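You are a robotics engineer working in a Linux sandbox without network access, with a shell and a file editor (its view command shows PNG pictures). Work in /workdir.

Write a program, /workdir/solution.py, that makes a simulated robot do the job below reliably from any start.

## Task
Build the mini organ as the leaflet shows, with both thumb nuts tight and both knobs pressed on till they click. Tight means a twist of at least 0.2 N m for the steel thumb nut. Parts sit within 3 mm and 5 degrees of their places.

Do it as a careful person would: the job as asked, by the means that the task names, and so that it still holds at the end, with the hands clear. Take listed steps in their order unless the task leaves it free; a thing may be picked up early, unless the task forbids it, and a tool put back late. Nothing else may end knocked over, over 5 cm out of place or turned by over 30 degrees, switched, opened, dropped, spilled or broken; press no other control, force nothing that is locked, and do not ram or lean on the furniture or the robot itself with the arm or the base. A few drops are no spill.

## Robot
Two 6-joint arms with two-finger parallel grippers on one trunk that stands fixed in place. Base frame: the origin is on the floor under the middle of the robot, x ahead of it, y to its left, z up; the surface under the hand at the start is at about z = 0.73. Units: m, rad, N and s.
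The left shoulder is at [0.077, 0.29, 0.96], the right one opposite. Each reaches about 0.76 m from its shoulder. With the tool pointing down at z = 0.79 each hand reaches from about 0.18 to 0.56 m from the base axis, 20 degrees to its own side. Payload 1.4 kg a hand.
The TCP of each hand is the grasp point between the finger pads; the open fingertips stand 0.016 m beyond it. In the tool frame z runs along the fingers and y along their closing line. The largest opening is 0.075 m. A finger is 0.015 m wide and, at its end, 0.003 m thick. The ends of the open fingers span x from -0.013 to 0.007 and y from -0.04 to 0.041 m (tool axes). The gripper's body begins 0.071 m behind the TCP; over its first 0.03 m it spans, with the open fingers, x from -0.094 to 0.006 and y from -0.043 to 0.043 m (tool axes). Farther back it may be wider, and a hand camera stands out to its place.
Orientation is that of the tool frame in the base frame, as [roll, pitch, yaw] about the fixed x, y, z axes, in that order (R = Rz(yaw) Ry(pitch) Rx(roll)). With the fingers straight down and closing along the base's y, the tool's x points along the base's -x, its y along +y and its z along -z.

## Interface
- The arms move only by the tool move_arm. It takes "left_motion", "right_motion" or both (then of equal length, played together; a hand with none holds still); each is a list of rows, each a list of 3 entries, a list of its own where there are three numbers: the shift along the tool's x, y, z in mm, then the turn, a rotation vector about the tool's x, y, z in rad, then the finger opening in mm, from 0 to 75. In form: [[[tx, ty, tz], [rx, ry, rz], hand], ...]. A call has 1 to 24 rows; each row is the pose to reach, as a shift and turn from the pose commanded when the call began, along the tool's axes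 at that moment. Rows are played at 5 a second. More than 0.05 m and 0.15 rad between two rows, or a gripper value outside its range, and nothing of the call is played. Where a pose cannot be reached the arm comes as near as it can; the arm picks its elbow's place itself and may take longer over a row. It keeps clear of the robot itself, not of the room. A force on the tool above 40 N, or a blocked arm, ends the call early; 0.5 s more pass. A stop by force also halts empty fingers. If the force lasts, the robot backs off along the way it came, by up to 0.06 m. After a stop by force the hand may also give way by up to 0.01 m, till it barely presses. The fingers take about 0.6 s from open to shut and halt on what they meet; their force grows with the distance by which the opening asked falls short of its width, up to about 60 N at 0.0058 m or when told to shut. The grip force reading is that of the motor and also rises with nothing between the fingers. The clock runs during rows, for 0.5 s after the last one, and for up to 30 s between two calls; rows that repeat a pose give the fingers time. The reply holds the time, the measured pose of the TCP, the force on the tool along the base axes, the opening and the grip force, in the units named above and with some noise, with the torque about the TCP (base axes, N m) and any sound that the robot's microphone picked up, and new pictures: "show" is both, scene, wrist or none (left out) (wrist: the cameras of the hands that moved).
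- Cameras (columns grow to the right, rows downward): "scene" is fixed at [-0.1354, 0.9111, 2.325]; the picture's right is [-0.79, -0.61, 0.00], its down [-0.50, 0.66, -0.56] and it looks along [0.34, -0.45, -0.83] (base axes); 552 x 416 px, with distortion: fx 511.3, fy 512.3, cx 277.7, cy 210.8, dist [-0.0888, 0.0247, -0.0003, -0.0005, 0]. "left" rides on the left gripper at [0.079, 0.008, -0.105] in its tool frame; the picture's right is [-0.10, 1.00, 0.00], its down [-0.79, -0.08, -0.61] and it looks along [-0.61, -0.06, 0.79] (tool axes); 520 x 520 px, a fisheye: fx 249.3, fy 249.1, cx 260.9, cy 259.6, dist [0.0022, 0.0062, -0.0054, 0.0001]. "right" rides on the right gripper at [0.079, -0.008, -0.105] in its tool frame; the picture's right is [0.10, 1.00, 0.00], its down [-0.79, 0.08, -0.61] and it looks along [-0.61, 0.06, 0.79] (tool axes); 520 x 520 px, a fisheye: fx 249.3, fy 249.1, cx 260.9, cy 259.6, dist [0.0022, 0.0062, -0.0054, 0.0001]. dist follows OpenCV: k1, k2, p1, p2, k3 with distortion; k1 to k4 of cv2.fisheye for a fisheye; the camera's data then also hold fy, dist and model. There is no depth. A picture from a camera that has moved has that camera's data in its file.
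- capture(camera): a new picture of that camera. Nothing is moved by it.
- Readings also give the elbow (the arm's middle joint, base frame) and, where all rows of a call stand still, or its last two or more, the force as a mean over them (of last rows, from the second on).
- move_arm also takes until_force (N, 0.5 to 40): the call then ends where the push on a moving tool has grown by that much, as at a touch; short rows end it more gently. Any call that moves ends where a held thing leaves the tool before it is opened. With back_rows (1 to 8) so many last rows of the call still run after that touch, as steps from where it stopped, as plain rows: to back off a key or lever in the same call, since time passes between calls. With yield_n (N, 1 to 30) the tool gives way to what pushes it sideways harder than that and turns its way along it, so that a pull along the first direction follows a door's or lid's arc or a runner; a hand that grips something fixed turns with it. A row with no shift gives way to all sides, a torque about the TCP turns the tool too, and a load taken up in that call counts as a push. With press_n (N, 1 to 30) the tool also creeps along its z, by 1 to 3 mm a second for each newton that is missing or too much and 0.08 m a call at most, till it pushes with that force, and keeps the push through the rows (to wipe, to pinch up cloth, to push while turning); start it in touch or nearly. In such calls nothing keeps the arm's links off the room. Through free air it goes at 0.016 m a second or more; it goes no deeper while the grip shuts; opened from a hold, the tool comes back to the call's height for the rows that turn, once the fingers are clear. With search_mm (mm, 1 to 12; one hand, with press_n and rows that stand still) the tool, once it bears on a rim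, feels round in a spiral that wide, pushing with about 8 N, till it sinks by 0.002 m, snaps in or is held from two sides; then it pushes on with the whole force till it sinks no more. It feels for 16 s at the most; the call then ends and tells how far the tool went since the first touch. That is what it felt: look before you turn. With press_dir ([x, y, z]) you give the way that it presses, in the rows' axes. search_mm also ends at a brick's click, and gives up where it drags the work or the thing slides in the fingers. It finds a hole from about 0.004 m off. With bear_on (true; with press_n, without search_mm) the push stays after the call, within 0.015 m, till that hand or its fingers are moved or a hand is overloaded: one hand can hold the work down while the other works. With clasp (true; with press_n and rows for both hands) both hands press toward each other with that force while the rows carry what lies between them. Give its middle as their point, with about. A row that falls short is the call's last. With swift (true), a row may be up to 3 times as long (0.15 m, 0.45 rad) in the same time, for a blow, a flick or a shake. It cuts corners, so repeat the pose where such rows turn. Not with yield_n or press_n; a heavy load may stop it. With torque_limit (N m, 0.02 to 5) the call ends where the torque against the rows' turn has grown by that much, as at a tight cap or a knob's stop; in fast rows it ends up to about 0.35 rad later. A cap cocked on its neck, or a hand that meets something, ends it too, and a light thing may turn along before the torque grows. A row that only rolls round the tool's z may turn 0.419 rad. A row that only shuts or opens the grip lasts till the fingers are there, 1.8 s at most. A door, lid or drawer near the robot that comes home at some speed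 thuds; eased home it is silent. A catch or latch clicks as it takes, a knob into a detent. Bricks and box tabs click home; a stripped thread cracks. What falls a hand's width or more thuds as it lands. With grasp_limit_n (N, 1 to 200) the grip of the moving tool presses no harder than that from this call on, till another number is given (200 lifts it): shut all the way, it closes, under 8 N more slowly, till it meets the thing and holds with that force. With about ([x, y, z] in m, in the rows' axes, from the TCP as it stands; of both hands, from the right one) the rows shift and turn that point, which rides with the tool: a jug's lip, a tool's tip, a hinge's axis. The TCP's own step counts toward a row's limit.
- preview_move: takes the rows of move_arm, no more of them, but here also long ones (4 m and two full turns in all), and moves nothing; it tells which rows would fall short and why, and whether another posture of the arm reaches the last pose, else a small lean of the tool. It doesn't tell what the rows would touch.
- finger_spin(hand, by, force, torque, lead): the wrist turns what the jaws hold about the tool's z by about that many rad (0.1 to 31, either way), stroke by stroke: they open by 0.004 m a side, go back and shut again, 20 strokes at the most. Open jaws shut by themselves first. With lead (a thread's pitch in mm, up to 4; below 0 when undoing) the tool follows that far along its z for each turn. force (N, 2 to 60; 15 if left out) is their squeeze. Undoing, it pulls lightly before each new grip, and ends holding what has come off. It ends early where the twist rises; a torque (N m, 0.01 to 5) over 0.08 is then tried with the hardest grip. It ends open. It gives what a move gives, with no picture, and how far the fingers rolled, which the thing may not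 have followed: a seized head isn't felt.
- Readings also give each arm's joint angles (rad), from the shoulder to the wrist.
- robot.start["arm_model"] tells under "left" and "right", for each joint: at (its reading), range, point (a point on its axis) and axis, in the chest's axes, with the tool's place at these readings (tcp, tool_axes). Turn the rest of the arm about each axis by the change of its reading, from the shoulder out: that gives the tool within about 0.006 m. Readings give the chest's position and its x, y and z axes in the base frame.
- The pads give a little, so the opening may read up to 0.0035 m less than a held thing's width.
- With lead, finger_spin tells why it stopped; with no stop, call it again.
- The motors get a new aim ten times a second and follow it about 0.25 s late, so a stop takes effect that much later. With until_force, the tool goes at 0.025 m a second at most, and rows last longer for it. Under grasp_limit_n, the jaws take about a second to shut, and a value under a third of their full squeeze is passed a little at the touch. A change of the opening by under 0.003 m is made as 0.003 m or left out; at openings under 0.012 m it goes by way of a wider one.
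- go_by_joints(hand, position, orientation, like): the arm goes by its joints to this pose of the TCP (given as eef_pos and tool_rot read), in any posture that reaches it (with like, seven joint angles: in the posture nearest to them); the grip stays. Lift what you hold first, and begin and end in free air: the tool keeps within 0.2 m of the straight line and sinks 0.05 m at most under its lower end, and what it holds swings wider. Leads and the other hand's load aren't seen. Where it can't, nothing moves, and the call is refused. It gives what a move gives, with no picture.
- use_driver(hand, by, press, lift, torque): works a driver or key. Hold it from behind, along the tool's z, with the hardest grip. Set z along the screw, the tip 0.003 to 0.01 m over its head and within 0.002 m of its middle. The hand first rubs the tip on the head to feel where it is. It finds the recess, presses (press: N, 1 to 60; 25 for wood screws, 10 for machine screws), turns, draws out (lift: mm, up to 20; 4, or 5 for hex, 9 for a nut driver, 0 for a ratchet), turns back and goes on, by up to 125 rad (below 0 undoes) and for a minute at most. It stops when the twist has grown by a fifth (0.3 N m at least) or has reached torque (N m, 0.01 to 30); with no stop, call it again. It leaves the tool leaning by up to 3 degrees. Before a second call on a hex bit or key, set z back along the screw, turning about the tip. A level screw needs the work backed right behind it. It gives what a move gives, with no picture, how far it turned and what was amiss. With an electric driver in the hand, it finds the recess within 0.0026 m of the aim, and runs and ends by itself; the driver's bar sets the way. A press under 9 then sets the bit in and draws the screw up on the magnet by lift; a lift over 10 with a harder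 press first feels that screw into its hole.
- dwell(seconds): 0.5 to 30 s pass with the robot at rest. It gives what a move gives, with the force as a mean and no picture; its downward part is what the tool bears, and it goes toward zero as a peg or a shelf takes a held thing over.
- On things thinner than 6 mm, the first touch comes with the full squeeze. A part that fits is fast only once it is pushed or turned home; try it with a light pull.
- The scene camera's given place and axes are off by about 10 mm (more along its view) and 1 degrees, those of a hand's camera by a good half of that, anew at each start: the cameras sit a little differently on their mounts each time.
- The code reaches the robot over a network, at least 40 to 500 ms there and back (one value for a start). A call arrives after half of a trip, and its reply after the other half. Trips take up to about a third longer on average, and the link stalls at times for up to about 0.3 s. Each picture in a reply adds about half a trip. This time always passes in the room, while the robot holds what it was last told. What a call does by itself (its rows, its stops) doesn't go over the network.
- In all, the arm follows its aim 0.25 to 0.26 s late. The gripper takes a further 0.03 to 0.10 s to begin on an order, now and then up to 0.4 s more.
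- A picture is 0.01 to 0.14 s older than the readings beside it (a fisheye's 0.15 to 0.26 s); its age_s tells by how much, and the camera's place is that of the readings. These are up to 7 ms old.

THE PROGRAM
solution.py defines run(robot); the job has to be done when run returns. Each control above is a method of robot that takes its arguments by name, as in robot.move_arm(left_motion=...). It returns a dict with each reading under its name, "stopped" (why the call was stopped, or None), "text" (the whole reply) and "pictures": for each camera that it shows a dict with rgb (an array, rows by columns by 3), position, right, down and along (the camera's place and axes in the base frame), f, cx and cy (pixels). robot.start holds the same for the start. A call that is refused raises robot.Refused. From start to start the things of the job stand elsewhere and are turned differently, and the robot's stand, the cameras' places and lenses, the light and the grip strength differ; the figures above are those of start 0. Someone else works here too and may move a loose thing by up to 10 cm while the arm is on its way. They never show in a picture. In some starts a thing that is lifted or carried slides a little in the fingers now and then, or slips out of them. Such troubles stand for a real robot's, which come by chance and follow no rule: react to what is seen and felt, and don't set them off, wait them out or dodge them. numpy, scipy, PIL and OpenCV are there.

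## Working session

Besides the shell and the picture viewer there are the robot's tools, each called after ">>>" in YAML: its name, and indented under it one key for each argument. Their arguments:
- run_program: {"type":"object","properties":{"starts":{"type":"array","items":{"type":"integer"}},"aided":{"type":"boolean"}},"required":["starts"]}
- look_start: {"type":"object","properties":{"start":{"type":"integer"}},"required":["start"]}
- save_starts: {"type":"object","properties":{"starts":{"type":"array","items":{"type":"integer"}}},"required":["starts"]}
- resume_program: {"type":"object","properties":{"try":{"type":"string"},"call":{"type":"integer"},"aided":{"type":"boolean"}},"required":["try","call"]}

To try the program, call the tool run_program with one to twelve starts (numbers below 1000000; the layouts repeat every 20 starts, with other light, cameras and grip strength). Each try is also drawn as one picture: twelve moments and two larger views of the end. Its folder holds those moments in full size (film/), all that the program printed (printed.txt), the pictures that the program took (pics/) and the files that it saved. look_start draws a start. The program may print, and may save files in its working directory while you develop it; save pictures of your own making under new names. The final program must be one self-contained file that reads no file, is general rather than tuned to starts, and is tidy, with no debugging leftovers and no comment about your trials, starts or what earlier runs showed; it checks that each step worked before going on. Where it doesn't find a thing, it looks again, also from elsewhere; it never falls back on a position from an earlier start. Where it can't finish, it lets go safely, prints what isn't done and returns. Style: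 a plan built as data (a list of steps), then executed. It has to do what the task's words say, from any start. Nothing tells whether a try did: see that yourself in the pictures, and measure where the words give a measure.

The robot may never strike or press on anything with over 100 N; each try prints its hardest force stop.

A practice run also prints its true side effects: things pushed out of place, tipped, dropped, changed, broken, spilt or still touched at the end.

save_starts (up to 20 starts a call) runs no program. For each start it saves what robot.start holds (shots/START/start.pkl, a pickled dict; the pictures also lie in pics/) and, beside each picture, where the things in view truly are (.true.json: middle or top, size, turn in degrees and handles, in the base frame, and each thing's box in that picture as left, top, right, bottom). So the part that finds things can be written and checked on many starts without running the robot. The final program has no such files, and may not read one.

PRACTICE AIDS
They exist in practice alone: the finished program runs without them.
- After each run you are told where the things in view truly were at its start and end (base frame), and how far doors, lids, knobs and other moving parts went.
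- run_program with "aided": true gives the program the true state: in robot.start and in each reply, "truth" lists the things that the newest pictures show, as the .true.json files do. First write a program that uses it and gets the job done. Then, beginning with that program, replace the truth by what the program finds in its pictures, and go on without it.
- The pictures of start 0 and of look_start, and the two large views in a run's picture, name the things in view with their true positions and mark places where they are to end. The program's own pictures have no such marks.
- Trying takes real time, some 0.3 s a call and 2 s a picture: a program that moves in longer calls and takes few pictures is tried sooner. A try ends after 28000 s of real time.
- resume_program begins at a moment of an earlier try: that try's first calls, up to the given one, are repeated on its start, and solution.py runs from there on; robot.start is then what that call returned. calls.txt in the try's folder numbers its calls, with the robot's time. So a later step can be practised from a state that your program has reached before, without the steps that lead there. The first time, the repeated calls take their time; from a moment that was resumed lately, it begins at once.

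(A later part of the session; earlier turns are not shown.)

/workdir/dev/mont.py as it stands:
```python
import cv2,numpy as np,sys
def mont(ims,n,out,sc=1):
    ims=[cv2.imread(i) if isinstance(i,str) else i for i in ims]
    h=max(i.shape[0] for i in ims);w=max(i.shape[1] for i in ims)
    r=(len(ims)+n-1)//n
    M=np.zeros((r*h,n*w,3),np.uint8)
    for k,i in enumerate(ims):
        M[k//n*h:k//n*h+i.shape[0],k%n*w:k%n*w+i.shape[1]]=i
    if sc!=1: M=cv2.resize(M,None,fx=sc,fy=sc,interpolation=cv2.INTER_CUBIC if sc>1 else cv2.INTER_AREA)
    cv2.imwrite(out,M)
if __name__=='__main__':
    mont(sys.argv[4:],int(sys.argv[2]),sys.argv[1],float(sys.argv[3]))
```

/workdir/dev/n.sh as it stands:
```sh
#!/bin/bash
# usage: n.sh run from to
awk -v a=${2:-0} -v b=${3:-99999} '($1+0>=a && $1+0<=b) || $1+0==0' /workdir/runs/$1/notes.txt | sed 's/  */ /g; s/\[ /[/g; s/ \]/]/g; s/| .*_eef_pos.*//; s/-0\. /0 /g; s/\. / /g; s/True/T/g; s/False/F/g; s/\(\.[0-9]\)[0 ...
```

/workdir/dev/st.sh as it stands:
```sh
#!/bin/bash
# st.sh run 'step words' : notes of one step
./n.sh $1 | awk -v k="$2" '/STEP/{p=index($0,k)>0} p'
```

>>> run_program:
  starts: [124,125,128,129,130,131,133,134,136,139,142,147]

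```text
start 124: the program ran to its end; ended at 1462 s after 512 calls; force stops 0; side effects: none; picture: runs/020_start124/film.png
truly, at the start (base frame, m): mini organ case middle [0.438, -0.031, 0.769], turned -90.0 degrees; loose white key middle [0.489, 0.206, 0.746], turned -91.0 degrees; loose white key middle [0.313, 0.206, 0.746], turned -90.0 degrees; loose white key middle [0.514, 0.355, 0.746], turned -92.0 degrees; loose white key middle [0.313, 0.15, 0.746], turned -89.0 degrees; loose white key middle [0.489, 0.261, 0.746], turned -89.0 degrees; loose white key middle [0.489, 0.15, 0.746], turned -89.0 degrees; loose white key middle [0.313, 0.263, 0.746], turned -92.0 degrees; loose white key middle [0.489, 0.318, 0.746], turned -90.0 degrees; loose black key middle [0.258, -0.171, 0.751], turned -58.0 degrees; loose black key middle [0.288, -0.253, 0.751], turned 80.0 degrees; loose black key middle [0.289, -0.302, 0.751], turned -91.0 degrees; loose black key middle [0.289, -0.349, 0.751], turned -88.0 degrees; loose black key middle [0.3, -0.429, 0.751], turned 135.0 degrees; contact strip middle [0.29, -0.005, 0.742], turned -92.0 degrees; encoder circuit board middle [0.406, -0.276, 0.763], turned -90.0 degrees
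truly, at the end (base frame, m): mini organ case middle [0.343, -0.007, 0.769], turned -90.0 degrees; loose white key middle [0.329, 0.075, 0.764], turned -90.0 degrees; loose white key middle [0.329, -0.019, 0.764], turned -90.0 degrees; loose white key middle [0.328, -0.066, 0.764], turned -90.0 degrees; loose white key middle [0.329, 0.004, 0.764], turned -91.0 degrees; loose white key middle [0.33, 0.052, 0.764], turned -90.0 degrees; loose white key middle [0.329, -0.042, 0.764], turned -90.0 degrees; loose white key middle [0.329, 0.028, 0.764], turned -90.0 degrees; loose white key middle [0.328, -0.089, 0.764], turned -90.0 degrees; loose black key middle [0.352, 0.039, 0.769], turned -90.0 degrees; loose black key middle [0.352, -0.054, 0.769], turned -90.0 degrees; loose black key middle [0.353, -0.008, 0.769], turned -90.0 degrees; loose black key middle [0.352, -0.03, 0.769], turned -90.0 degrees; loose black key middle [0.352, 0.063, 0.769], turned -90.0 degrees; top cover middle [0.404, -0.008, 0.785], turned -90.0 degrees; steel thumb nut middle [0.403, -0.114, 0.798], turned -8.0 degrees
Trouble with "put the D key on its pins": the D/G/A key has slipped out of the fingers
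Trouble with "put black key 1 on its pins": the black key has slipped out of the fingers
Trouble with "screw the left thumb nut tight": the nut has slipped out of the fingers
Trouble with "press the left knob on": the knob has slipped out of the fingers
The organ is built.
calls 512 t 1462.4 cpu 157

start 125: the program ran to its end; ended at 1660 s after 555 calls; force stops 0; side effects: none; picture: runs/020_start125/film.png
truly, at the start (base frame, m): mini organ case middle [0.391, 0.071, 0.769], turned -90.0 degrees; loose white key middle [0.443, 0.308, 0.746], turned -91.0 degrees; loose white key middle [0.267, 0.309, 0.746], turned -90.0 degrees; loose white key middle [0.444, 0.476, 0.746], turned -92.0 degrees; loose white key middle [0.266, 0.253, 0.746], turned -89.0 degrees; loose white key middle [0.443, 0.364, 0.746], turned -89.0 degrees; loose white key middle [0.442, 0.252, 0.746], turned -90.0 degrees; loose white key middle [0.267, 0.366, 0.746], turned -92.0 degrees; loose white key middle [0.444, 0.42, 0.746], turned -90.0 degrees; loose black key middle [0.24, -0.103, 0.751], turned -92.0 degrees; loose black key middle [0.255, -0.148, 0.751], turned -73.0 degrees; loose black key middle [0.24, -0.199, 0.751], turned -91.0 degrees; loose black key middle [0.239, -0.246, 0.751], turned -88.0 degrees; loose black key middle [0.241, -0.311, 0.751], turned -100.0 degrees; contact strip middle [0.236, 0.018, 0.742], turned -73.0 degrees; encoder circuit board middle [0.357, -0.173, 0.763], turned -90.0 degrees
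truly, at the end (base frame, m): mini organ case middle [0.345, 0.069, 0.769], turned -92.0 degrees; loose white key middle [0.333, 0.151, 0.764], turned -91.0 degrees; loose white key middle [0.33, 0.035, 0.764], turned -92.0 degrees; loose white key middle [0.333, 0.104, 0.764], turned -92.0 degrees; loose white key middle [0.331, 0.08, 0.764], turned -92.0 degrees; loose white key middle [0.331, 0.057, 0.764], turned -92.0 degrees; loose white key middle [0.333, 0.127, 0.764], turned -92.0 degrees; loose white key middle [0.329, 0.01, 0.764], turned -92.0 degrees; loose white key middle [0.329, -0.013, 0.764], turned -92.0 degrees; loose black key middle [0.353, 0.022, 0.769], turned -92.0 degrees; loose black key middle [0.357, 0.139, 0.769], turned -92.0 degrees; loose black key middle [0.356, 0.115, 0.769], turned -92.0 degrees; loose black key middle [0.354, 0.068, 0.769], turned -92.0 degrees; loose black key middle [0.354, 0.046, 0.769], turned -92.0 degrees; encoder circuit board middle [0.418, 0.066, 0.777], turned -92.0 degrees; top cover middle [0.406, 0.067, 0.785], turned -92.0 degrees
Trouble with "lay the board in": the board has slipped out of the fingers
Trouble with "put black key 1 on its pins": the black key has slipped out of the fingers
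Trouble with "screw the right thumb nut tight": the nut has slipped out of the fingers
Trouble with "press the left knob on": the knob has slipped out of the fingers
The organ is built.
calls 555 t 1659.8 cpu 167

start 128: the program ran to its end; ended at 2394 s after 842 calls; force stops 0; side effects: none; picture: runs/020_start128/film.png
truly, at the start (base frame, m): mini organ case middle [0.385, 0.073, 0.769], turned -90.0 degrees; loose white key middle [0.435, 0.31, 0.746], turned -91.0 degrees; loose white key middle [0.259, 0.31, 0.746], turned -90.0 degrees; loose white key middle [0.433, 0.485, 0.746], turned 66.0 degrees; loose white key middle [0.238, 0.237, 0.746], turned -98.0 degrees; loose white key middle [0.433, 0.366, 0.746], turned 83.0 degrees; loose white key middle [0.435, 0.254, 0.746], turned -89.0 degrees; loose white key middle [0.259, 0.366, 0.746], turned -92.0 degrees; loose white key middle [0.435, 0.422, 0.746], turned -90.0 degrees; loose black key middle [0.187, 0.114, 0.751], turned 21.0 degrees; loose black key middle [0.264, -0.137, 0.751], turned -130.0 degrees; loose black key middle [0.212, -0.297, 0.751], turned 91.0 degrees; loose black key middle [0.236, -0.246, 0.751], turned -88.0 degrees; loose black key middle [0.351, -0.296, 0.751], turned -100.0 degrees; contact strip middle [0.23, 0.073, 0.742], turned -90.0 degrees; encoder circuit board middle [0.345, -0.194, 0.763], turned 103.0 degrees
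truly, at the end (base frame, m): mini organ case middle [0.385, 0.073, 0.769], turned -90.0 degrees; loose white key middle [0.372, 0.154, 0.764], turned -91.0 degrees; loose white key middle [0.371, 0.131, 0.764], turned -90.0 degrees; loose white key middle [0.371, 0.015, 0.764], turned -90.0 degrees; loose white key middle [0.371, 0.085, 0.764], turned -90.0 degrees; loose white key middle [0.37, 0.061, 0.764], turned -90.0 degrees; loose white key middle [0.383, 0.255, 0.746], turned 90.0 degrees; loose white key middle [0.371, 0.108, 0.764], turned -90.0 degrees; loose white key middle [0.37, -0.008, 0.764], turned -90.0 degrees; loose black key middle [0.394, 0.049, 0.769], turned -90.0 degrees; loose black key middle [0.394, 0.142, 0.769], turned -90.0 degrees; loose black key middle [0.394, 0.073, 0.769], turned -90.0 degrees; loose black key middle [0.394, 0.12, 0.769], turned -90.0 degrees; loose black key middle [0.393, 0.026, 0.769], turned -90.0 degrees; contact strip middle [0.356, 0.074, 0.752], turned -90.0 degrees; top cover middle [0.446, 0.072, 0.785], turned -90.0 degrees
Trouble with "put the D key on its pins": the D/G/A key has slipped out of the fingers
Trouble with "put the A key on its pins": the D/G/A key does not go on
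Trouble with "put the A key on its pins": the D/G/A key does not go on
Trouble with "put the A key on its pins": the D/G/A key does not go on
Trouble with "put the A key on its pins": the D/G/A key does not go on
FAILED put the A key on its pins
Trouble with "put black key 1 on its pins": the black key has slipped out of the fingers
Trouble with "screw the right thumb nut tight": the nut has come off its stud
Trouble with "screw the right thumb nut tight": no nut is to be seen
Trouble with "screw the right thumb nut tight": no nut is to be seen
Trouble with "screw the right thumb nut tight": no nut is to be seen
FAILED screw the right thumb nut tight
Trouble with "press the left knob on": the knob has slipped out of the fingers
The organ is built.
calls 842 t 2394.0 cpu 308

start 129: the program ran to its end; ended at 2423 s after 851 calls; force stops 0; side effects: none; picture: runs/020_start129/film.png
truly, at the start (base frame, m): mini organ case middle [0.399, 0.069, 0.769], turned -90.0 degrees; loose white key middle [0.449, 0.306, 0.746], turned -91.0 degrees; loose white key middle [0.273, 0.306, 0.746], turned -90.0 degrees; loose white key middle [0.4, 0.479, 0.746], turned 70.0 degrees; loose white key middle [0.273, 0.249, 0.746], turned -88.0 degrees; loose white key middle [0.449, 0.362, 0.746], turned -88.0 degrees; loose white key middle [0.449, 0.25, 0.746], turned -89.0 degrees; loose white key middle [0.273, 0.362, 0.746], turned -91.0 degrees; loose white key middle [0.448, 0.418, 0.746], turned -90.0 degrees; loose black key middle [0.197, 0.091, 0.751], turned 179.0 degrees; loose black key middle [0.325, -0.346, 0.751], turned -85.0 degrees; loose black key middle [0.318, -0.252, 0.751], turned 1.0 degrees; loose black key middle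 [0.301, -0.132, 0.751], turned -28.0 degrees; loose black key middle [0.411, -0.228, 0.751], turned -7.0 degrees; contact strip middle [0.24, -0.009, 0.742], turned 94.0 degrees; encoder circuit board middle [0.368, -0.176, 0.763], turned -90.0 degrees
truly, at the end (base frame, m): mini organ case middle [0.364, 0.066, 0.769], turned -91.0 degrees; loose white key middle [0.351, 0.148, 0.764], turned -91.0 degrees; loose white key middle [0.349, 0.031, 0.764], turned -91.0 degrees; loose white key middle [0.349, 0.007, 0.764], turned -91.0 degrees; loose white key middle [0.35, 0.077, 0.764], turned -91.0 degrees; loose white key middle [0.349, 0.055, 0.764], turned -91.0 degrees; loose white key middle [0.351, 0.124, 0.764], turned -91.0 degrees; loose white key middle [0.35, 0.101, 0.764], turned -91.0 degrees; loose white key middle [0.349, -0.015, 0.764], turned -90.0 degrees; loose black key middle [0.373, 0.042, 0.769], turned -91.0 degrees; loose black key middle [0.373, 0.066, 0.769], turned -91.0 degrees; loose black key middle [0.374, 0.113, 0.769], turned -91.0 degrees; loose black key middle [0.312, -0.122, 0.743], turned 104.0 degrees; loose black key middle [0.374, 0.136, 0.769], turned -91.0 degrees; contact strip middle [0.335, 0.068, 0.752], turned 89.0 degrees; encoder circuit board middle [0.435, 0.065, 0.777], turned -91.0 degrees
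Trouble with "lay the board in": the board has slipped out of the fingers
Trouble with "put black key 1 on its pins": the black key has slipped out of the fingers
Trouble with "put black key 5 on its pins": the black key could not be taken up
Trouble with "put black key 5 on its pins": the black key could not be taken up
Trouble with "put black key 5 on its pins": the black key could not be taken up
Trouble with "put black key 5 on its pins": the black key could not be taken up
FAILED put black key 5 on its pins
Trouble with "screw the left thumb nut tight": the nut has slipped out of the fingers
Trouble with "screw the left thumb nut tight": the nut has slipped out of the fingers
Trouble with "screw the right thumb nut tight": the nut has slipped out of the fingers
Trouble with "press the left knob on": the knob has slipped out of the fingers
The organ is built.
calls 851 t 2422.8 cpu 304

start 130: the program ran to its end; ended at 1874 s after 642 calls; force stops 0; side effects: none; picture: runs/020_start130/film.png
truly, at the start (base frame, m): mini organ case middle [0.485, -0.027, 0.769], turned -90.0 degrees; loose white key middle [0.535, 0.21, 0.746], turned -91.0 degrees; loose white key middle [0.359, 0.21, 0.746], turned -90.0 degrees; loose white key middle [0.512, 0.412, 0.746], turned -100.0 degrees; loose white key middle [0.359, 0.153, 0.746], turned -88.0 degrees; loose white key middle [0.535, 0.265, 0.746], turned -88.0 degrees; loose white key middle [0.535, 0.154, 0.746], turned -89.0 degrees; loose white key middle [0.339, 0.423, 0.742], turned -92.0 degrees; loose white key middle [0.535, 0.322, 0.746], turned -90.0 degrees; loose black key middle [0.336, -0.202, 0.751], turned -92.0 degrees; loose black key middle [0.336, -0.25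, 0.751], turned -89.0 degrees; loose black key middle [0.391, -0.437, 0.751], turned -87.0 degrees; loose black key middle [0.462, -0.348, 0.751], turned 103.0 degrees; loose black key middle [0.311, -0.341, 0.751], turned 3.0 degrees; contact strip middle [0.369, -0.077, 0.742], turned 91.0 degrees; encoder circuit board middle [0.46, -0.234, 0.763], turned -82.0 degrees
truly, at the end (base frame, m): mini organ case middle [0.373, -0.054, 0.769], turned -90.0 degrees; loose white key middle [0.359, -0.043, 0.763], turned -90.0 degrees; loose white key middle [0.359, 0.004, 0.763], turned -90.0 degrees; loose white key middle [0.359, -0.112, 0.763], turned -90.0 degrees; loose white key middle [0.359, 0.027, 0.763], turned -90.0 degrees; loose white key middle [0.359, -0.065, 0.763], turned -90.0 degrees; loose white key middle [0.359, -0.089, 0.763], turned -90.0 degrees; loose white key middle [0.359, -0.019, 0.763], turned -90.0 degrees; loose white key middle [0.359, -0.135, 0.763], turned -90.0 degrees; loose black key middle [0.382, -0.077, 0.768], turned -89.0 degrees; loose black key middle [0.382, 0.016, 0.768], turned -89.0 degrees; loose black key middle [0.382, -0.054, 0.768], turned -90.0 degrees; loose black key middle [0.382, -0.101, 0.768], turned -89.0 degrees; loose black key middle [0.382, -0.008, 0.768], turned -90.0 degrees; contact strip middle [0.404, 0.31, 0.745], turned -135.0 degrees; encoder circuit board middle [0.445, -0.053, 0.777], turned 90.0 degrees
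Trouble with "lay the contact strip in": the strip has slipped out of the fingers
Trouble with "lay the contact strip in": no strip is to be seen
Trouble with "lay the contact strip in": no strip is to be seen
Trouble with "lay the contact strip in": no strip is to be seen
FAILED lay the contact strip in
Trouble with "put black key 1 on its pins": the black key has slipped out of the fingers
Trouble with "screw the left thumb nut tight": the nut has slipped out of the fingers
Trouble with "screw the right thumb nut tight": the nut does not get tight
Trouble with "press the left knob on": the knob has slipped out of the fingers
The organ is built.
calls 642 t 1873.9 cpu 224

start 131: the program ran to its end; ended at 2189 s after 873 calls; force stops 0; side effects: none; picture: runs/020_start131/film.png
truly, at the start (base frame, m): mini organ case middle [0.385, 0.123, 0.769], turned -90.0 degrees; loose white key middle [0.435, 0.36, 0.746], turned -91.0 degrees; loose white key middle [0.259, 0.36, 0.746], turned -90.0 degrees; loose white key middle [0.435, 0.528, 0.746], turned -92.0 degrees; loose white key middle [0.259, 0.304, 0.746], turned -88.0 degrees; loose white key middle [0.435, 0.415, 0.746], turned -88.0 degrees; loose white key middle [0.435, 0.304, 0.746], turned -89.0 degrees; loose white key middle [0.259, 0.416, 0.746], turned -92.0 degrees; loose white key middle [0.435, 0.472, 0.746], turned -90.0 degrees; loose black key middle [0.222, 0.051, 0.751], turned 80.0 degrees; loose black key middle [0.236, -0.1, 0.751], turned -89.0 degrees; loose black key middle [0.236, -0.148, 0.751], turned -91.0 degrees; loose black key middle [0.227, -0.29, 0.751], turned -46.0 degrees; loose black key middle [0.32, -0.302, 0.751], turned -118.0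 degrees; contact strip middle [0.219, 0.19, 0.742], turned -115.0 degrees; encoder circuit board middle [0.353, -0.122, 0.763], turned -90.0 degrees
truly, at the end (base frame, m): mini organ case middle [0.355, 0.097, 0.769], turned -90.0 degrees; loose white key middle [0.342, 0.178, 0.764], turned -90.0 degrees; loose white key middle [0.342, 0.061, 0.764], turned -90.0 degrees; loose white key middle [0.342, 0.131, 0.764], turned -90.0 degrees; loose white key middle [0.342, 0.108, 0.764], turned -90.0 degrees; loose white key middle [0.342, 0.085, 0.764], turned -90.0 degrees; loose white key middle [0.342, 0.154, 0.764], turned -90.0 degrees; loose white key middle [0.341, 0.039, 0.764], turned -90.0 degrees; loose white key middle [0.342, 0.016, 0.764], turned -90.0 degrees; loose black key middle [0.312, 0.276, 0.743], turned 79.0 degrees; loose black key middle [0.365, 0.143, 0.769], turned -90.0 degrees; loose black key middle [0.365, 0.097, 0.769], turned -90.0 degrees; loose black key middle [0.364, 0.073, 0.769], turned -90.0 degrees; loose black key middle [0.365, 0.167, 0.769], turned -90.0 degrees; contact strip middle [0.326, 0.098, 0.752], turned 90.0 degrees; top cover middle [0.417, 0.097, 0.785], turned -90.0 degrees
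Trouble with "lay the board in": the board has slipped out of the fingers
Trouble with "put black key 1 on its pins": the black key has slipped out of the fingers
Trouble with "put black key 5 on its pins": the black key could not be taken up
Trouble with "put black key 5 on its pins": the black key could not be taken up
Trouble with "put black key 5 on its pins": the black key could not be taken up
Trouble with "put black key 5 on its pins": the black key could not be taken up
FAILED put black key 5 on its pins
Trouble with "screw the left thumb nut tight": the nut has slipped out of the fingers
Trouble with "press the right knob on": the knob has slipped out of the fingers
The organ is built.
calls 873 t 2189.5 cpu 311

start 133: the program ran to its end; ended at 1942 s after 625 calls; force stops 0; side effects: none; picture: runs/020_start133/film.png
truly, at the start (base frame, m): mini organ case middle [0.435, 0.023, 0.769], turned -90.0 degrees; loose white key middle [0.485, 0.26, 0.746], turned -91.0 degrees; loose white key middle [0.297, 0.165, 0.746], turned 90.0 degrees; loose white key middle [0.545, 0.423, 0.746], turned -98.0 degrees; loose white key middle [0.309, 0.203, 0.746], turned -88.0 degrees; loose white key middle [0.485, 0.315, 0.746], turned -88.0 degrees; loose white key middle [0.485, 0.204, 0.746], turned -89.0 degrees; loose white key middle [0.271, 0.325, 0.746], turned 162.0 degrees; loose white key middle [0.485, 0.372, 0.746], turned -90.0 degrees; loose black key middle [0.33, -0.141, 0.751], turned -91.0 degrees; loose black key middle [0.286, -0.2, 0.751], turned -89.0 degrees; loose black key middle [0.316, -0.258, 0.751], turned -104.0 degrees; loose black key middle [0.331, -0.308, 0.751], turned -74.0 degrees; loose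 black key middle [0.267, -0.385, 0.751], turned -32.0 degrees; contact strip middle [0.28, 0.023, 0.742], turned -90.0 degrees; encoder circuit board middle [0.417, -0.183, 0.763], turned -93.0 degrees
truly, at the end (base frame, m): mini organ case middle [0.361, 0.008, 0.769], turned -91.0 degrees; loose white key middle [0.348, 0.02, 0.764], turned -91.0 degrees; loose white key middle [0.348, 0.067, 0.764], turned -91.0 degrees; loose white key middle [0.348, 0.043, 0.764], turned -91.0 degrees; loose white key middle [0.349, 0.09, 0.764], turned -91.0 degrees; loose white key middle [0.346, -0.026, 0.764], turned -91.0 degrees; loose white key middle [0.347, -0.004, 0.764], turned -91.0 degrees; loose white key middle [0.346, -0.05, 0.764], turned -91.0 degrees; loose white key middle [0.346, -0.073, 0.764], turned -91.0 degrees; loose black key middle [0.37, -0.015, 0.769], turned -91.0 degrees; loose black key middle [0.369, -0.038, 0.769], turned -91.0 degrees; loose black key middle [0.372, 0.078, 0.769], turned -91.0 degrees; loose black key middle [0.37, 0.008, 0.769], turned -92.0 degrees; loose black key middle [0.372, 0.055, 0.769], turned -91.0 degrees; top cover middle [0.423, 0.006, 0.785], turned -91.0 degrees; steel thumb nut middle [0.42, -0.099, 0.798], turned 38.0 degrees
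Trouble with "lay the board in": the board has slipped out of the fingers
Trouble with "put black key 1 on its pins": the black key has slipped out of the fingers
Trouble with "screw the left thumb nut tight": the nut has slipped out of the fingers
Trouble with "screw the right thumb nut tight": the nut is upside down
Trouble with "screw the right thumb nut tight": the nut has slipped out of the fingers
Trouble with "press the left knob on": the knob has slipped out of the fingers
The organ is built.
calls 625 t 1941.9 cpu 208

start 134: the program ran to its end; ended at 2091 s after 703 calls; force stops 0; side effects: none; picture: runs/020_start134/film.png
truly, at the start (base frame, m): mini organ case middle [0.385, -0.027, 0.769], turned -90.0 degrees; loose white key middle [0.435, 0.21, 0.746], turned -91.0 degrees; loose white key middle [0.259, 0.21, 0.746], turned -90.0 degrees; loose white key middle [0.462, 0.421, 0.742], turned -87.0 degrees; loose white key middle [0.259, 0.154, 0.746], turned -88.0 degrees; loose white key middle [0.435, 0.265, 0.746], turned -88.0 degrees; loose white key middle [0.435, 0.154, 0.746], turned -89.0 degrees; loose white key middle [0.281, 0.289, 0.746], turned -64.0 degrees; loose white key middle [0.498, 0.335, 0.746], turned 89.0 degrees; loose black key middle [0.236, -0.202, 0.751], turned -92.0 degrees; loose black key middle [0.236, -0.25, 0.751], turned -89.0 degrees; loose black key middle [0.236, -0.298, 0.751], turned -91.0 degrees; loose black key middle [0.31, -0.428, 0.751], turned -11.0 degrees; loose black key middle [0.215, -0.425, 0.751], turned 38.0 degrees; contact strip middle [0.231, -0.089, 0.742], turned -110.0 degrees; encoder circuit board middle [0.353, -0.272, 0.763], turned -90.0 degrees
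truly, at the end (base frame, m): mini organ case middle [0.349, -0.004, 0.769], turned -90.0 degrees; loose white key middle [0.334, 0.078, 0.763], turned -90.0 degrees; loose white key middle [0.335, -0.039, 0.763], turned -89.0 degrees; loose white key middle [0.335, 0.031, 0.763], turned -90.0 degrees; loose white key middle [0.335, 0.008, 0.763], turned -89.0 degrees; loose white key middle [0.335, -0.016, 0.763], turned -90.0 degrees; loose white key middle [0.334, 0.054, 0.763], turned -89.0 degrees; loose white key middle [0.335, -0.062, 0.763], turned -89.0 degrees; loose white key middle [0.335, -0.086, 0.763], turned -89.0 degrees; loose black key middle [0.358, -0.051, 0.768], turned -89.0 degrees; loose black key middle [0.358, -0.004, 0.768], turned -90.0 degrees; loose black key middle [0.358, 0.043, 0.768], turned -89.0 degrees; loose black key middle [0.358, 0.066, 0.768], turned -89.0 degrees; loose black key middle [0.358, -0.027, 0.768], turned -89.0 degrees; contact strip middle [0.233, 0.008, 0.745], turned -100.0 degrees; top cover middle [0.411, -0.003, 0.785], turned -90.0 degrees
Trouble with "lay the contact strip in": the strip has slipped out of the fingers
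Trouble with "lay the contact strip in": no strip is to be seen
Trouble with "lay the contact strip in": no strip is to be seen
Trouble with "lay the contact strip in": no strip is to be seen
FAILED lay the contact strip in
Trouble with "put black key 2 on its pins": the black key has slipped out of the fingers
Trouble with "screw the right thumb nut tight": the nut has slipped out of the fingers
Trouble with "press the left knob on": the knob has slipped out of the fingers
The organ is built.
calls 703 t 2090.6 cpu 283

start 136: the program ran to its end; ended at 1744 s after 559 calls; force stops 0; side effects: none; picture: runs/020_start136/film.png
truly, at the start (base frame, m): mini organ case middle [0.397, -0.021, 0.769], turned -90.0 degrees; loose white key middle [0.449, 0.216, 0.746], turned -91.0 degrees; loose white key middle [0.273, 0.217, 0.746], turned -90.0 degrees; loose white key middle [0.45, 0.384, 0.746], turned -92.0 degrees; loose white key middle [0.273, 0.16, 0.746], turned -89.0 degrees; loose white key middle [0.449, 0.271, 0.746], turned -89.0 degrees; loose white key middle [0.449, 0.159, 0.746], turned -90.0 degrees; loose white key middle [0.273, 0.273, 0.746], turned -92.0 degrees; loose white key middle [0.45, 0.327, 0.746], turned -90.0 degrees; loose black key middle [0.27, -0.178, 0.751], turned 99.0 degrees; loose black key middle [0.247, -0.243, 0.751], turned -89.0 degrees; loose black key middle [0.246, -0.378, 0.751], turned -105.0 degrees; loose black key middle [0.257, -0.449, 0.751], turned -124.0 degrees; loose black key middle [0.389, -0.412, 0.751], turned -1.0 degrees; contact strip middle [0.224, -0.044, 0.742], turned -81.0 degrees; encoder circuit board middle [0.325, -0.311, 0.763], turned -94.0 degrees
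truly, at the end (base frame, m): mini organ case middle [0.37, -0.006, 0.769], turned -91.0 degrees; loose white key middle [0.358, 0.075, 0.764], turned -91.0 degrees; loose white key middle [0.355, -0.041, 0.764], turned -91.0 degrees; loose white key middle [0.357, 0.029, 0.764], turned -91.0 degrees; loose white key middle [0.356, 0.006, 0.764], turned -91.0 degrees; loose white key middle [0.357, 0.052, 0.764], turned -91.0 degrees; loose white key middle [0.356, -0.018, 0.764], turned -91.0 degrees; loose white key middle [0.355, -0.064, 0.764], turned -91.0 degrees; loose white key middle [0.355, -0.088, 0.764], turned -91.0 degrees; loose black key middle [0.379, 0.04, 0.769], turned -91.0 degrees; loose black key middle [0.379, -0.03, 0.769], turned -91.0 degrees; loose black key middle [0.378, -0.053, 0.769], turned -91.0 degrees; loose black key middle [0.379, -0.006, 0.769], turned -91.0 degrees; loose black key middle [0.381, 0.064, 0.769], turned -91.0 degrees; top cover middle [0.431, -0.007, 0.785], turned -91.0 degrees; steel thumb nut middle [0.433, 0.099, 0.798], turned 176.0 degrees
Trouble with "put the D key on its pins": the D/G/A key has slipped out of the fingers
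Trouble with "put black key 2 on its pins": the black key has slipped out of the fingers
Trouble with "screw the left thumb nut tight": the nut has slipped out of the fingers
Trouble with "press the left knob on": the knob has slipped out of the fingers
The organ is built.
calls 559 t 1743.4 cpu 197

start 139: the program ran to its end; ended at 2286 s after 772 calls; force stops 0; side effects: none; picture: runs/020_start139/film.png
truly, at the start (base frame, m): mini organ case middle [0.487, 0.026, 0.769], turned -91.0 degrees; loose white key middle [0.54, 0.262, 0.746], turned -92.0 degrees; loose white key middle [0.364, 0.265, 0.746], turned -91.0 degrees; loose white key middle [0.62, 0.43, 0.746], turned 97.0 degrees; loose white key middle [0.363, 0.208, 0.746], turned -89.0 degrees; loose white key middle [0.541, 0.317, 0.746], turned -89.0 degrees; loose white key middle [0.539, 0.206, 0.746], turned -90.0 degrees; loose white key middle [0.363, 0.331, 0.746], turned 93.0 degrees; loose white key middle [0.676, 0.324, 0.738], turned -28.0 degrees; loose black key middle [0.273, 0.015, 0.751], turned 171.0 degrees; loose black key middle [0.379, -0.28, 0.751], turned -82.0 degrees; loose black key middle [0.305, -0.195, 0.751], turned 116.0 degrees; loose black key middle [0.426, -0.406, 0.751], turned -87.0 degrees; loose black key middle [0.347, -0.366, 0.751], turned 162.0 degrees; contact strip middle [0.332, 0.028, 0.742], turned -91.0 degrees; encoder circuit board middle [0.451, -0.219, 0.763], turned -91.0 degrees
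truly, at the end (base frame, m): mini organ case middle [0.36, 0.009, 0.769], turned -91.0 degrees; loose white key middle [0.346, 0.022, 0.764], turned -91.0 degrees; loose white key middle [0.347, 0.067, 0.764], turned -91.0 degrees; loose white key middle [0.345, -0.048, 0.764], turned -91.0 degrees; loose white key middle [0.348, 0.091, 0.764], turned -91.0 degrees; loose white key middle [0.346, -0.002, 0.764], turned -91.0 degrees; loose white key middle [0.346, -0.025, 0.764], turned -91.0 degrees; loose white key middle [0.348, 0.045, 0.764], turned -91.0 degrees; loose white key middle [0.692, 0.308, 0.741], turned 111.0 degrees; loose black key middle [0.372, 0.079, 0.769], turned -91.0 degrees; loose black key middle [0.37, 0.056, 0.769], turned -91.0 degrees; loose black key middle [0.368, -0.037, 0.769], turned -91.0 degrees; loose black key middle [0.369, -0.014, 0.769], turned -91.0 degrees; loose black key middle [0.37, 0.01, 0.769], turned -91.0 degrees; contact strip middle [0.332, 0.01, 0.752], turned -91.0 degrees; top cover middle [0.421, 0.007, 0.785], turned -91.0 degrees
Trouble with "lay the board in": the board has slipped out of the fingers
Trouble with "put the high C key on its pins": the high C key has slipped out of the fingers
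Trouble with "put the high C key on its pins": no high C key is to be seen
Trouble with "put the high C key on its pins": the high C key could not be taken up
Trouble with "put the high C key on its pins": no high C key is to be seen
FAILED put the high C key on its pins
Trouble with "put black key 1 on its pins": the black key has slipped out of the fingers
Trouble with "screw the left thumb nut tight": the nut has slipped out of the fingers
Trouble with "screw the right thumb nut tight": the nut has slipped out of the fingers
Trouble with "press the left knob on": the knob has slipped out of the fingers
The organ is built.
calls 772 t 2286.1 cpu 340

start 142: the program ran to its end; ended at 2297 s after 817 calls; force stops 0; side effects: none; picture: runs/020_start142/film.png
truly, at the start (base frame, m): mini organ case middle [0.535, 0.023, 0.769], turned -90.0 degrees; loose white key middle [0.585, 0.26, 0.746], turned -91.0 degrees; loose white key middle [0.409, 0.26, 0.746], turned -90.0 degrees; loose white key middle [0.585, 0.428, 0.746], turned -92.0 degrees; loose white key middle [0.409, 0.203, 0.746], turned -88.0 degrees; loose white key middle [0.585, 0.315, 0.746], turned -88.0 degrees; loose white key middle [0.585, 0.204, 0.746], turned -89.0 degrees; loose white key middle [0.416, 0.315, 0.746], turned 76.0 degrees; loose white key middle [0.585, 0.372, 0.746], turned -90.0 degrees; loose black key middle [0.386, -0.152, 0.751], turned -92.0 degrees; loose black key middle [0.386, -0.2, 0.751], turned -89.0 degrees; loose black key middle [0.4, -0.247, 0.751], turned -105.0 degrees; loose black key middle [0.408, -0.328, 0.751], turned -112.0 degrees; loose black key middle [0.364, -0.397, 0.751], turned -83.0 degrees; contact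 strip middle [0.383, 0.008, 0.742], turned -64.0 degrees; encoder circuit board middle [0.503, -0.222, 0.763], turned -90.0 degrees
truly, at the end (base frame, m): mini organ case middle [0.412, -0.012, 0.769], turned -90.0 degrees; loose white key middle [0.398, 0.0, 0.764], turned -90.0 degrees; loose white key middle [0.398, 0.047, 0.764], turned -90.0 degrees; loose white key middle [0.398, -0.069, 0.764], turned -90.0 degrees; loose white key middle [0.397, 0.07, 0.764], turned -90.0 degrees; loose white key middle [0.398, -0.023, 0.764], turned -90.0 degrees; loose white key middle [0.398, -0.047, 0.764], turned -90.0 degrees; loose white key middle [0.398, 0.023, 0.764], turned -90.0 degrees; loose white key middle [0.398, -0.093, 0.764], turned -90.0 degrees; loose black key middle [0.421, 0.035, 0.769], turned -90.0 degrees; loose black key middle [0.421, 0.058, 0.769], turned -90.0 degrees; loose black key middle [0.421, -0.058, 0.769], turned -89.0 degrees; loose black key middle [0.421, -0.011, 0.769], turned -90.0 degrees; loose black key middle [0.421, -0.034, 0.769], turned -90.0 degrees; contact strip middle [0.383, -0.01, 0.752], turned -90.0 degrees; encoder circuit board middle [0.484, -0.012, 0.777], turned -90.0 degrees
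Trouble with "lay the contact strip in": the strip has slipped out of the fingers
Trouble with "put black key 1 on its pins": the black key has slipped out of the fingers
Trouble with "put the cover on": the cover cannot be reached
Trouble with "screw the left thumb nut tight": the nut has slipped out of the fingers
Trouble with "screw the right thumb nut tight": the nut could not be taken up
Trouble with "screw the right thumb nut tight": the nut could not be taken up
Trouble with "screw the right thumb nut tight": the nut could not be taken up
Trouble with "screw the right thumb nut tight": the nut could not be taken up
FAILED screw the right thumb nut tight
Trouble with "press the left knob on": the knob has slipped out of the fingers
The organ is built.
calls 817 t 2296.8 cpu 288

start 147: the program ran to its end; ended at 1545 s after 564 calls; force stops 0; side effects: none; picture: runs/020_start147/film.png
truly, at the start (base frame, m): mini organ case middle [0.435, -0.077, 0.769], turned -90.0 degrees; loose white key middle [0.485, 0.16, 0.746], turned -91.0 degrees; loose white key middle [0.309, 0.16, 0.746], turned -90.0 degrees; loose white key middle [0.454, 0.325, 0.746], turned 94.0 degrees; loose white key middle [0.309, 0.103, 0.746], turned -88.0 degrees; loose white key middle [0.485, 0.215, 0.746], turned -88.0 degrees; loose white key middle [0.485, 0.104, 0.746], turned -89.0 degrees; loose white key middle [0.309, 0.216, 0.746], turned -92.0 degrees; loose white key middle [0.485, 0.272, 0.746], turned -90.0 degrees; loose black key middle [0.286, -0.252, 0.751], turned -92.0 degrees; loose black key middle [0.286, -0.3, 0.751], turned -89.0 degrees; loose black key middle [0.3, -0.503, 0.751], turned -133.0 degrees; loose black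 key middle [0.286, -0.396, 0.751], turned -88.0 degrees; loose black key middle [0.286, -0.444, 0.751], turned -90.0 degrees; contact strip middle [0.272, -0.114, 0.742], turned -90.0 degrees; encoder circuit board middle [0.403, -0.322, 0.763], turned -90.0 degrees
truly, at the end (base frame, m): mini organ case middle [0.338, -0.084, 0.769], turned -90.0 degrees; loose white key middle [0.324, -0.002, 0.764], turned -90.0 degrees; loose white key middle [0.325, -0.096, 0.764], turned -90.0 degrees; loose white key middle [0.324, -0.142, 0.764], turned -90.0 degrees; loose white key middle [0.324, -0.072, 0.764], turned -90.0 degrees; loose white key middle [0.325, -0.025, 0.764], turned -90.0 degrees; loose white key middle [0.324, -0.118, 0.764], turned -90.0 degrees; loose white key middle [0.325, -0.048, 0.764], turned -90.0 degrees; loose white key middle [0.324, -0.165, 0.764], turned -90.0 degrees; loose black key middle [0.347, -0.037, 0.769], turned -90.0 degrees; loose black key middle [0.348, -0.083, 0.769], turned -90.0 degrees; loose black key middle [0.348, -0.013, 0.769], turned -90.0 degrees; loose black key middle [0.347, -0.13, 0.769], turned -90.0 degrees; loose black key middle [0.347, -0.107, 0.769], turned -90.0 degrees; top cover middle [0.399, -0.084, 0.785], turned -90.0 degrees; steel thumb nut middle [0.399, -0.19, 0.798], turned -90.0 degrees
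Trouble with "lay the board in": the board has slipped out of the fingers
Trouble with "put black key 2 on its pins": the black key has slipped out of the fingers
Trouble with "screw the left thumb nut tight": the nut has slipped out of the fingers
Trouble with "press the right knob on": the knob has slipped out of the fingers
The organ is built.
calls 564 t 1544.8 cpu 170
```

```bash
cd /workdir/dev; W=150 ./n.sh 020_start128 0 330 | grep -E "D/G/A|STEP" | grep -vE "RUB|NOT ON" | cut -c1-130 | head -40
```

```text
 0 0 STEP find the parts
 3 11 things + ['C/F key', 'high C key', 'C/F key', 'D/G/A key', 'strip', 'board', 'black key'] - []
 4 17 things + ['D/G/A key', 'D/G/A key', 'E/B key', 'black key'] - []
 19 86 STEP draw the case within reach
 19 86 STEP lay the board in
 31 117 STEP lay the contact strip in
 47 159 STEP draw the case on, now that there is more room
 47 159 STEP put the low C key on its pins
 58 187 STEP put the F key on its pins
 69 214 STEP put the D key on its pins
 69 214 PLAN ('D/G/A key', [434.0, 257.0], 'left', 'cost 0.0', [-12.0, 0.0, 4.0], 'pitch 5', F)
 70 219 pick D/G/A key T moved [0 0 0 0 0 -0.] miss [-0.3 0.8 0.2]
 71 222 pick D/G/A key T moved [0 -0.1 0 -0.1 0 -0.] miss [-1.4 0.8 -0.9]
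 73 225 DROP D/G/A key [420.4 265.1 808.4]
 78 236 STUCK the D/G/A key has slipped out of the fingers
 81 242 things + ['D/G/A key on its left side'] - []
 81 242 verify D/G/A key on its left side [439.4 275.6]
 82 246 verify D/G/A key on its left side [439.3 275.7]
 83 250 PLAN ('D/G/A key', [258.0, 312.0], 'left', 'cost 1.5', [-8.0, 0.0, 11.0], 'pitch -20', F)
 84 256 pick D/G/A key T moved [0 -0.1 0 0 0 -0.] miss [-1.5 -0.2 -1.8]
 85 259 pick D/G/A key T moved [0.1 0 0 -0.1 0 -0.] miss [0.8 0 0.2]
 94 279 SEATED D/G/A key T [-0.3 -0.5 0.4 0 -0.2 0.4]
 94 279 STEP put the G key on its pins
 94 279 PLAN ('D/G/A key', [431.0, 369.0], 'left', 'cost 2.5', [-12.0, 0.0, 5.0], 'pitch 10', [240.0, 232.0])
 95 285 pick D/G/A key T moved [-0.1 0 0 0.1 0 -0.] miss [0.5 -0.8 1.1]
 96 287 pick D/G/A key T moved [-0.1 0.1 0 0.1 0 -0.] miss [0.5 -0.1 0.3]
104 306 PLAN ('D/G/A key', [238.0, 232.0], 'left', 'cost 0.0', [-12.0, 0.0, 4.0], 'pitch 5', F)
107 317 pick D/G/A key T moved [0.1 0 0.1 0 0.2 0.1] miss [0 -0.3 -1.3]
108 320 pick D/G/A key T moved [0.1 -0.1 0.1 -0.2 0.2 0.1] miss [-0.4 -0.4 -0.7]
119 342 SEATED D/G/A key T [0.2 0 -0.8 0 -0.4 0.2]
119 342 STEP put the A key on its pins
119 342 PLAN ('D/G/A key on its left side', [439.0, 276.0], 'left', 'cost 6.5', [-5.0, -0.0, 7.0], 'pitch 0', [456.0, 304.0])
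120 347 things + ['D/G/A key on its right side'] - ['D/G/A key on its left side']
120 347 pick D/G/A key on its left side F moved [0 0 0 0 0 0.] miss [0.3 1 -0.]
120 347 PICK FAILED D/G/A key on its left side
121 350 PLAN ('D/G/A key on its right side', [439.0, 276.0], 'left', 'cost 4.5', [-5.0, 0.0, 7.0], 'pitch 0', [384.0, 280.0])
122 352 pick D/G/A key on its right side T moved [0 -0.1 0.1 -0.1 0 -0.] miss [-1.8 -0.3 -0.6]
123 355 pick D/G/A key on its right side T moved [0 -0.2 0.1 -0.3 0.1 -0.] miss [0.5 -0.6 -0.1]
131 373 PLAN ('D/G/A key', [385.0, 289.0], 'left', 'cost 0.0', [-12.0, 0.0, 4.0], 'pitch 5', F)
132 378 pick D/G/A key T moved [0.3 0 0.2 -0.1 0.1 -0.1] miss [0.1 0.1 0.9]
```

```bash
cd /workdir/dev; W=150 ./st.sh 020_start139 "high C" | grep -v search | head -50
```

```text
209 582 STEP put the high C key on its pins
209 582 PLAN ('high C key', [678.0, 333.0], 'left', 'cost 5.5', [-12.0, 0.0, 6.0], 'pitch -30', [504.0, 184.0])
211 593 pick high C key T moved [-0.1 0.1 0.1 0 0.1 -0.1] miss [0.5 -1.1 1.2]
213 597 pick high C key T moved [0 0.1 0.1 0 0.1 -0.2] miss [1.1 1.4 -2.]
215 600 shut [-1.7 -1.9 2 0.3 -0.7 0.2] gap 21.7 of 22.3 53.0
216 603 STOP move_arm stopped in row 7 (left hand): the held thing left the tool; the commanded pose is now the measured one t: 603.0 
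216 603 STUCK the high C key has slipped out of the fingers
220 612 things + ['high C key'] - []
220 612 verify high C key [697.6 313.9]
221 615 verify high C key [697.7 313.9]
222 619 verify high C key [697.8 314.1]
223 622 PLAN ('high C key', [699.0, 317.0], 'left', 'cost 6.4', [52.0, 0.0, 8.0], 'pitch 45', [528.0, 208.0])
224 629 pick high C key T moved [-2.2 1.7 -1.9 0.7 0.5 0.9] miss [-4.4 -1.8 3.3]
226 633 pick high C key F moved [-2.2 1.7 -1.9 0.7 0.5 0.9] miss [-0.1 1 -0.]
226 633 PICK FAILED high C key
227 635 PLAN ('high C key', [702.0, 318.0], 'left', 'cost 10.2', [-8.0, 0.0, 13.0], 'pitch 45', [528.0, 208.0])
228 641 things + ['E/B key'] - ['high C key']
228 641 pick high C key F moved [1.3 -0.9 1.1 0.6 -0.6 -0.3] miss [1.1 -1.2 0.2]
228 641 PICK FAILED high C key
230 646 things + ['high C key'] - ['E/B key']
230 646 PLAN ('high C key', [697.0, 314.0], 'left', 'cost 6.1', [52.0, 0.0, 6.0], 'pitch -30', [528.0, 184.0])
232 657 things + ['E/B key'] - ['high C key']
232 657 pick high C key F moved [0.4 -0.5 0.1 0 0 0.] miss [0.9 -0.5 0.1]
232 657 PICK FAILED high C key
235 666 things + ['E/B key'] - ['E/B key']
257 748 things + ['knob on its side'] - []
257 748 verify knob on its side [375.6 -441.7]
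259 759 STUCK no high C key is to be seen
261 768 things + ['high C key'] - ['E/B key']
261 768 PLAN ('high C key', [697.0, 314.0], 'left', 'cost 6.1', [52.0, 0.0, 6.0], 'pitch -30', [528.0, 184.0])
263 778 things + ['E/B key'] - ['high C key']
263 778 pick high C key F moved [0.3 -0.3 0.1 0 0 -0.] miss [-0.9 -0.5 -0.3]
263 778 PICK FAILED high C key
266 788 things + ['high C key'] - ['E/B key']
266 788 PLAN ('high C key', [698.0, 314.0], 'left', 'cost 6.1', [52.0, 0.0, 6.0], 'pitch -30', [528.0, 184.0])
268 799 things + ['E/B key'] - ['high C key']
268 799 pick high C key F moved [0.5 -0.4 0.1 0 0 -0.] miss [0.8 0.4 -0.7]
268 799 PICK FAILED high C key
271 808 things + ['high C key'] - ['E/B key']
271 808 verify high C key [698.1 314.1]
272 810 verify high C key [698.3 313.9]
273 813 verify high C key [698.3 314.]
274 816 things + [] - ['high C key']
275 821 things + ['high C key'] - []
275 821 verify high C key [697.5 313.8]
276 824 PLAN ('high C key', [698.0, 314.0], 'left', 'cost 6.2', [-48.0, 0.0, 8.0], 'pitch -30', [504.0, 160.0])
278 836 things + ['E/B key'] - ['high C key']
278 836 pick high C key F moved [-0.2 0.4 0.1 0 0 0.] miss [0.8 -0.9 0.4]
278 836 PICK FAILED high C key
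281 845 things + ['high C key'] - ['E/B key']
```

```bash
cd /workdir/dev; python v.py -s 1.15 -n 3 020.139:211,220,230,232 020.128:123,132 | cut -c1-250
```

```text
020.139 211 [('case', None, '0.30 0.42 1.00 0.50 0.29 1.22')]
020.139 220 []
020.139 230 []
020.139 232 [('case', None, '0.28 0.34 0.97 0.50 0.30 0.56'), ('knob', None, '0.47 0.42 0.95 0.50 0.31 1.08')]
020.128 123 [('case', None, '0.77 0.69 0.94 0.50 0.33 1.02')]
020.128 132 [('case', None, '0.67 0.78 0.97 0.50 0.46 0.58')]
```

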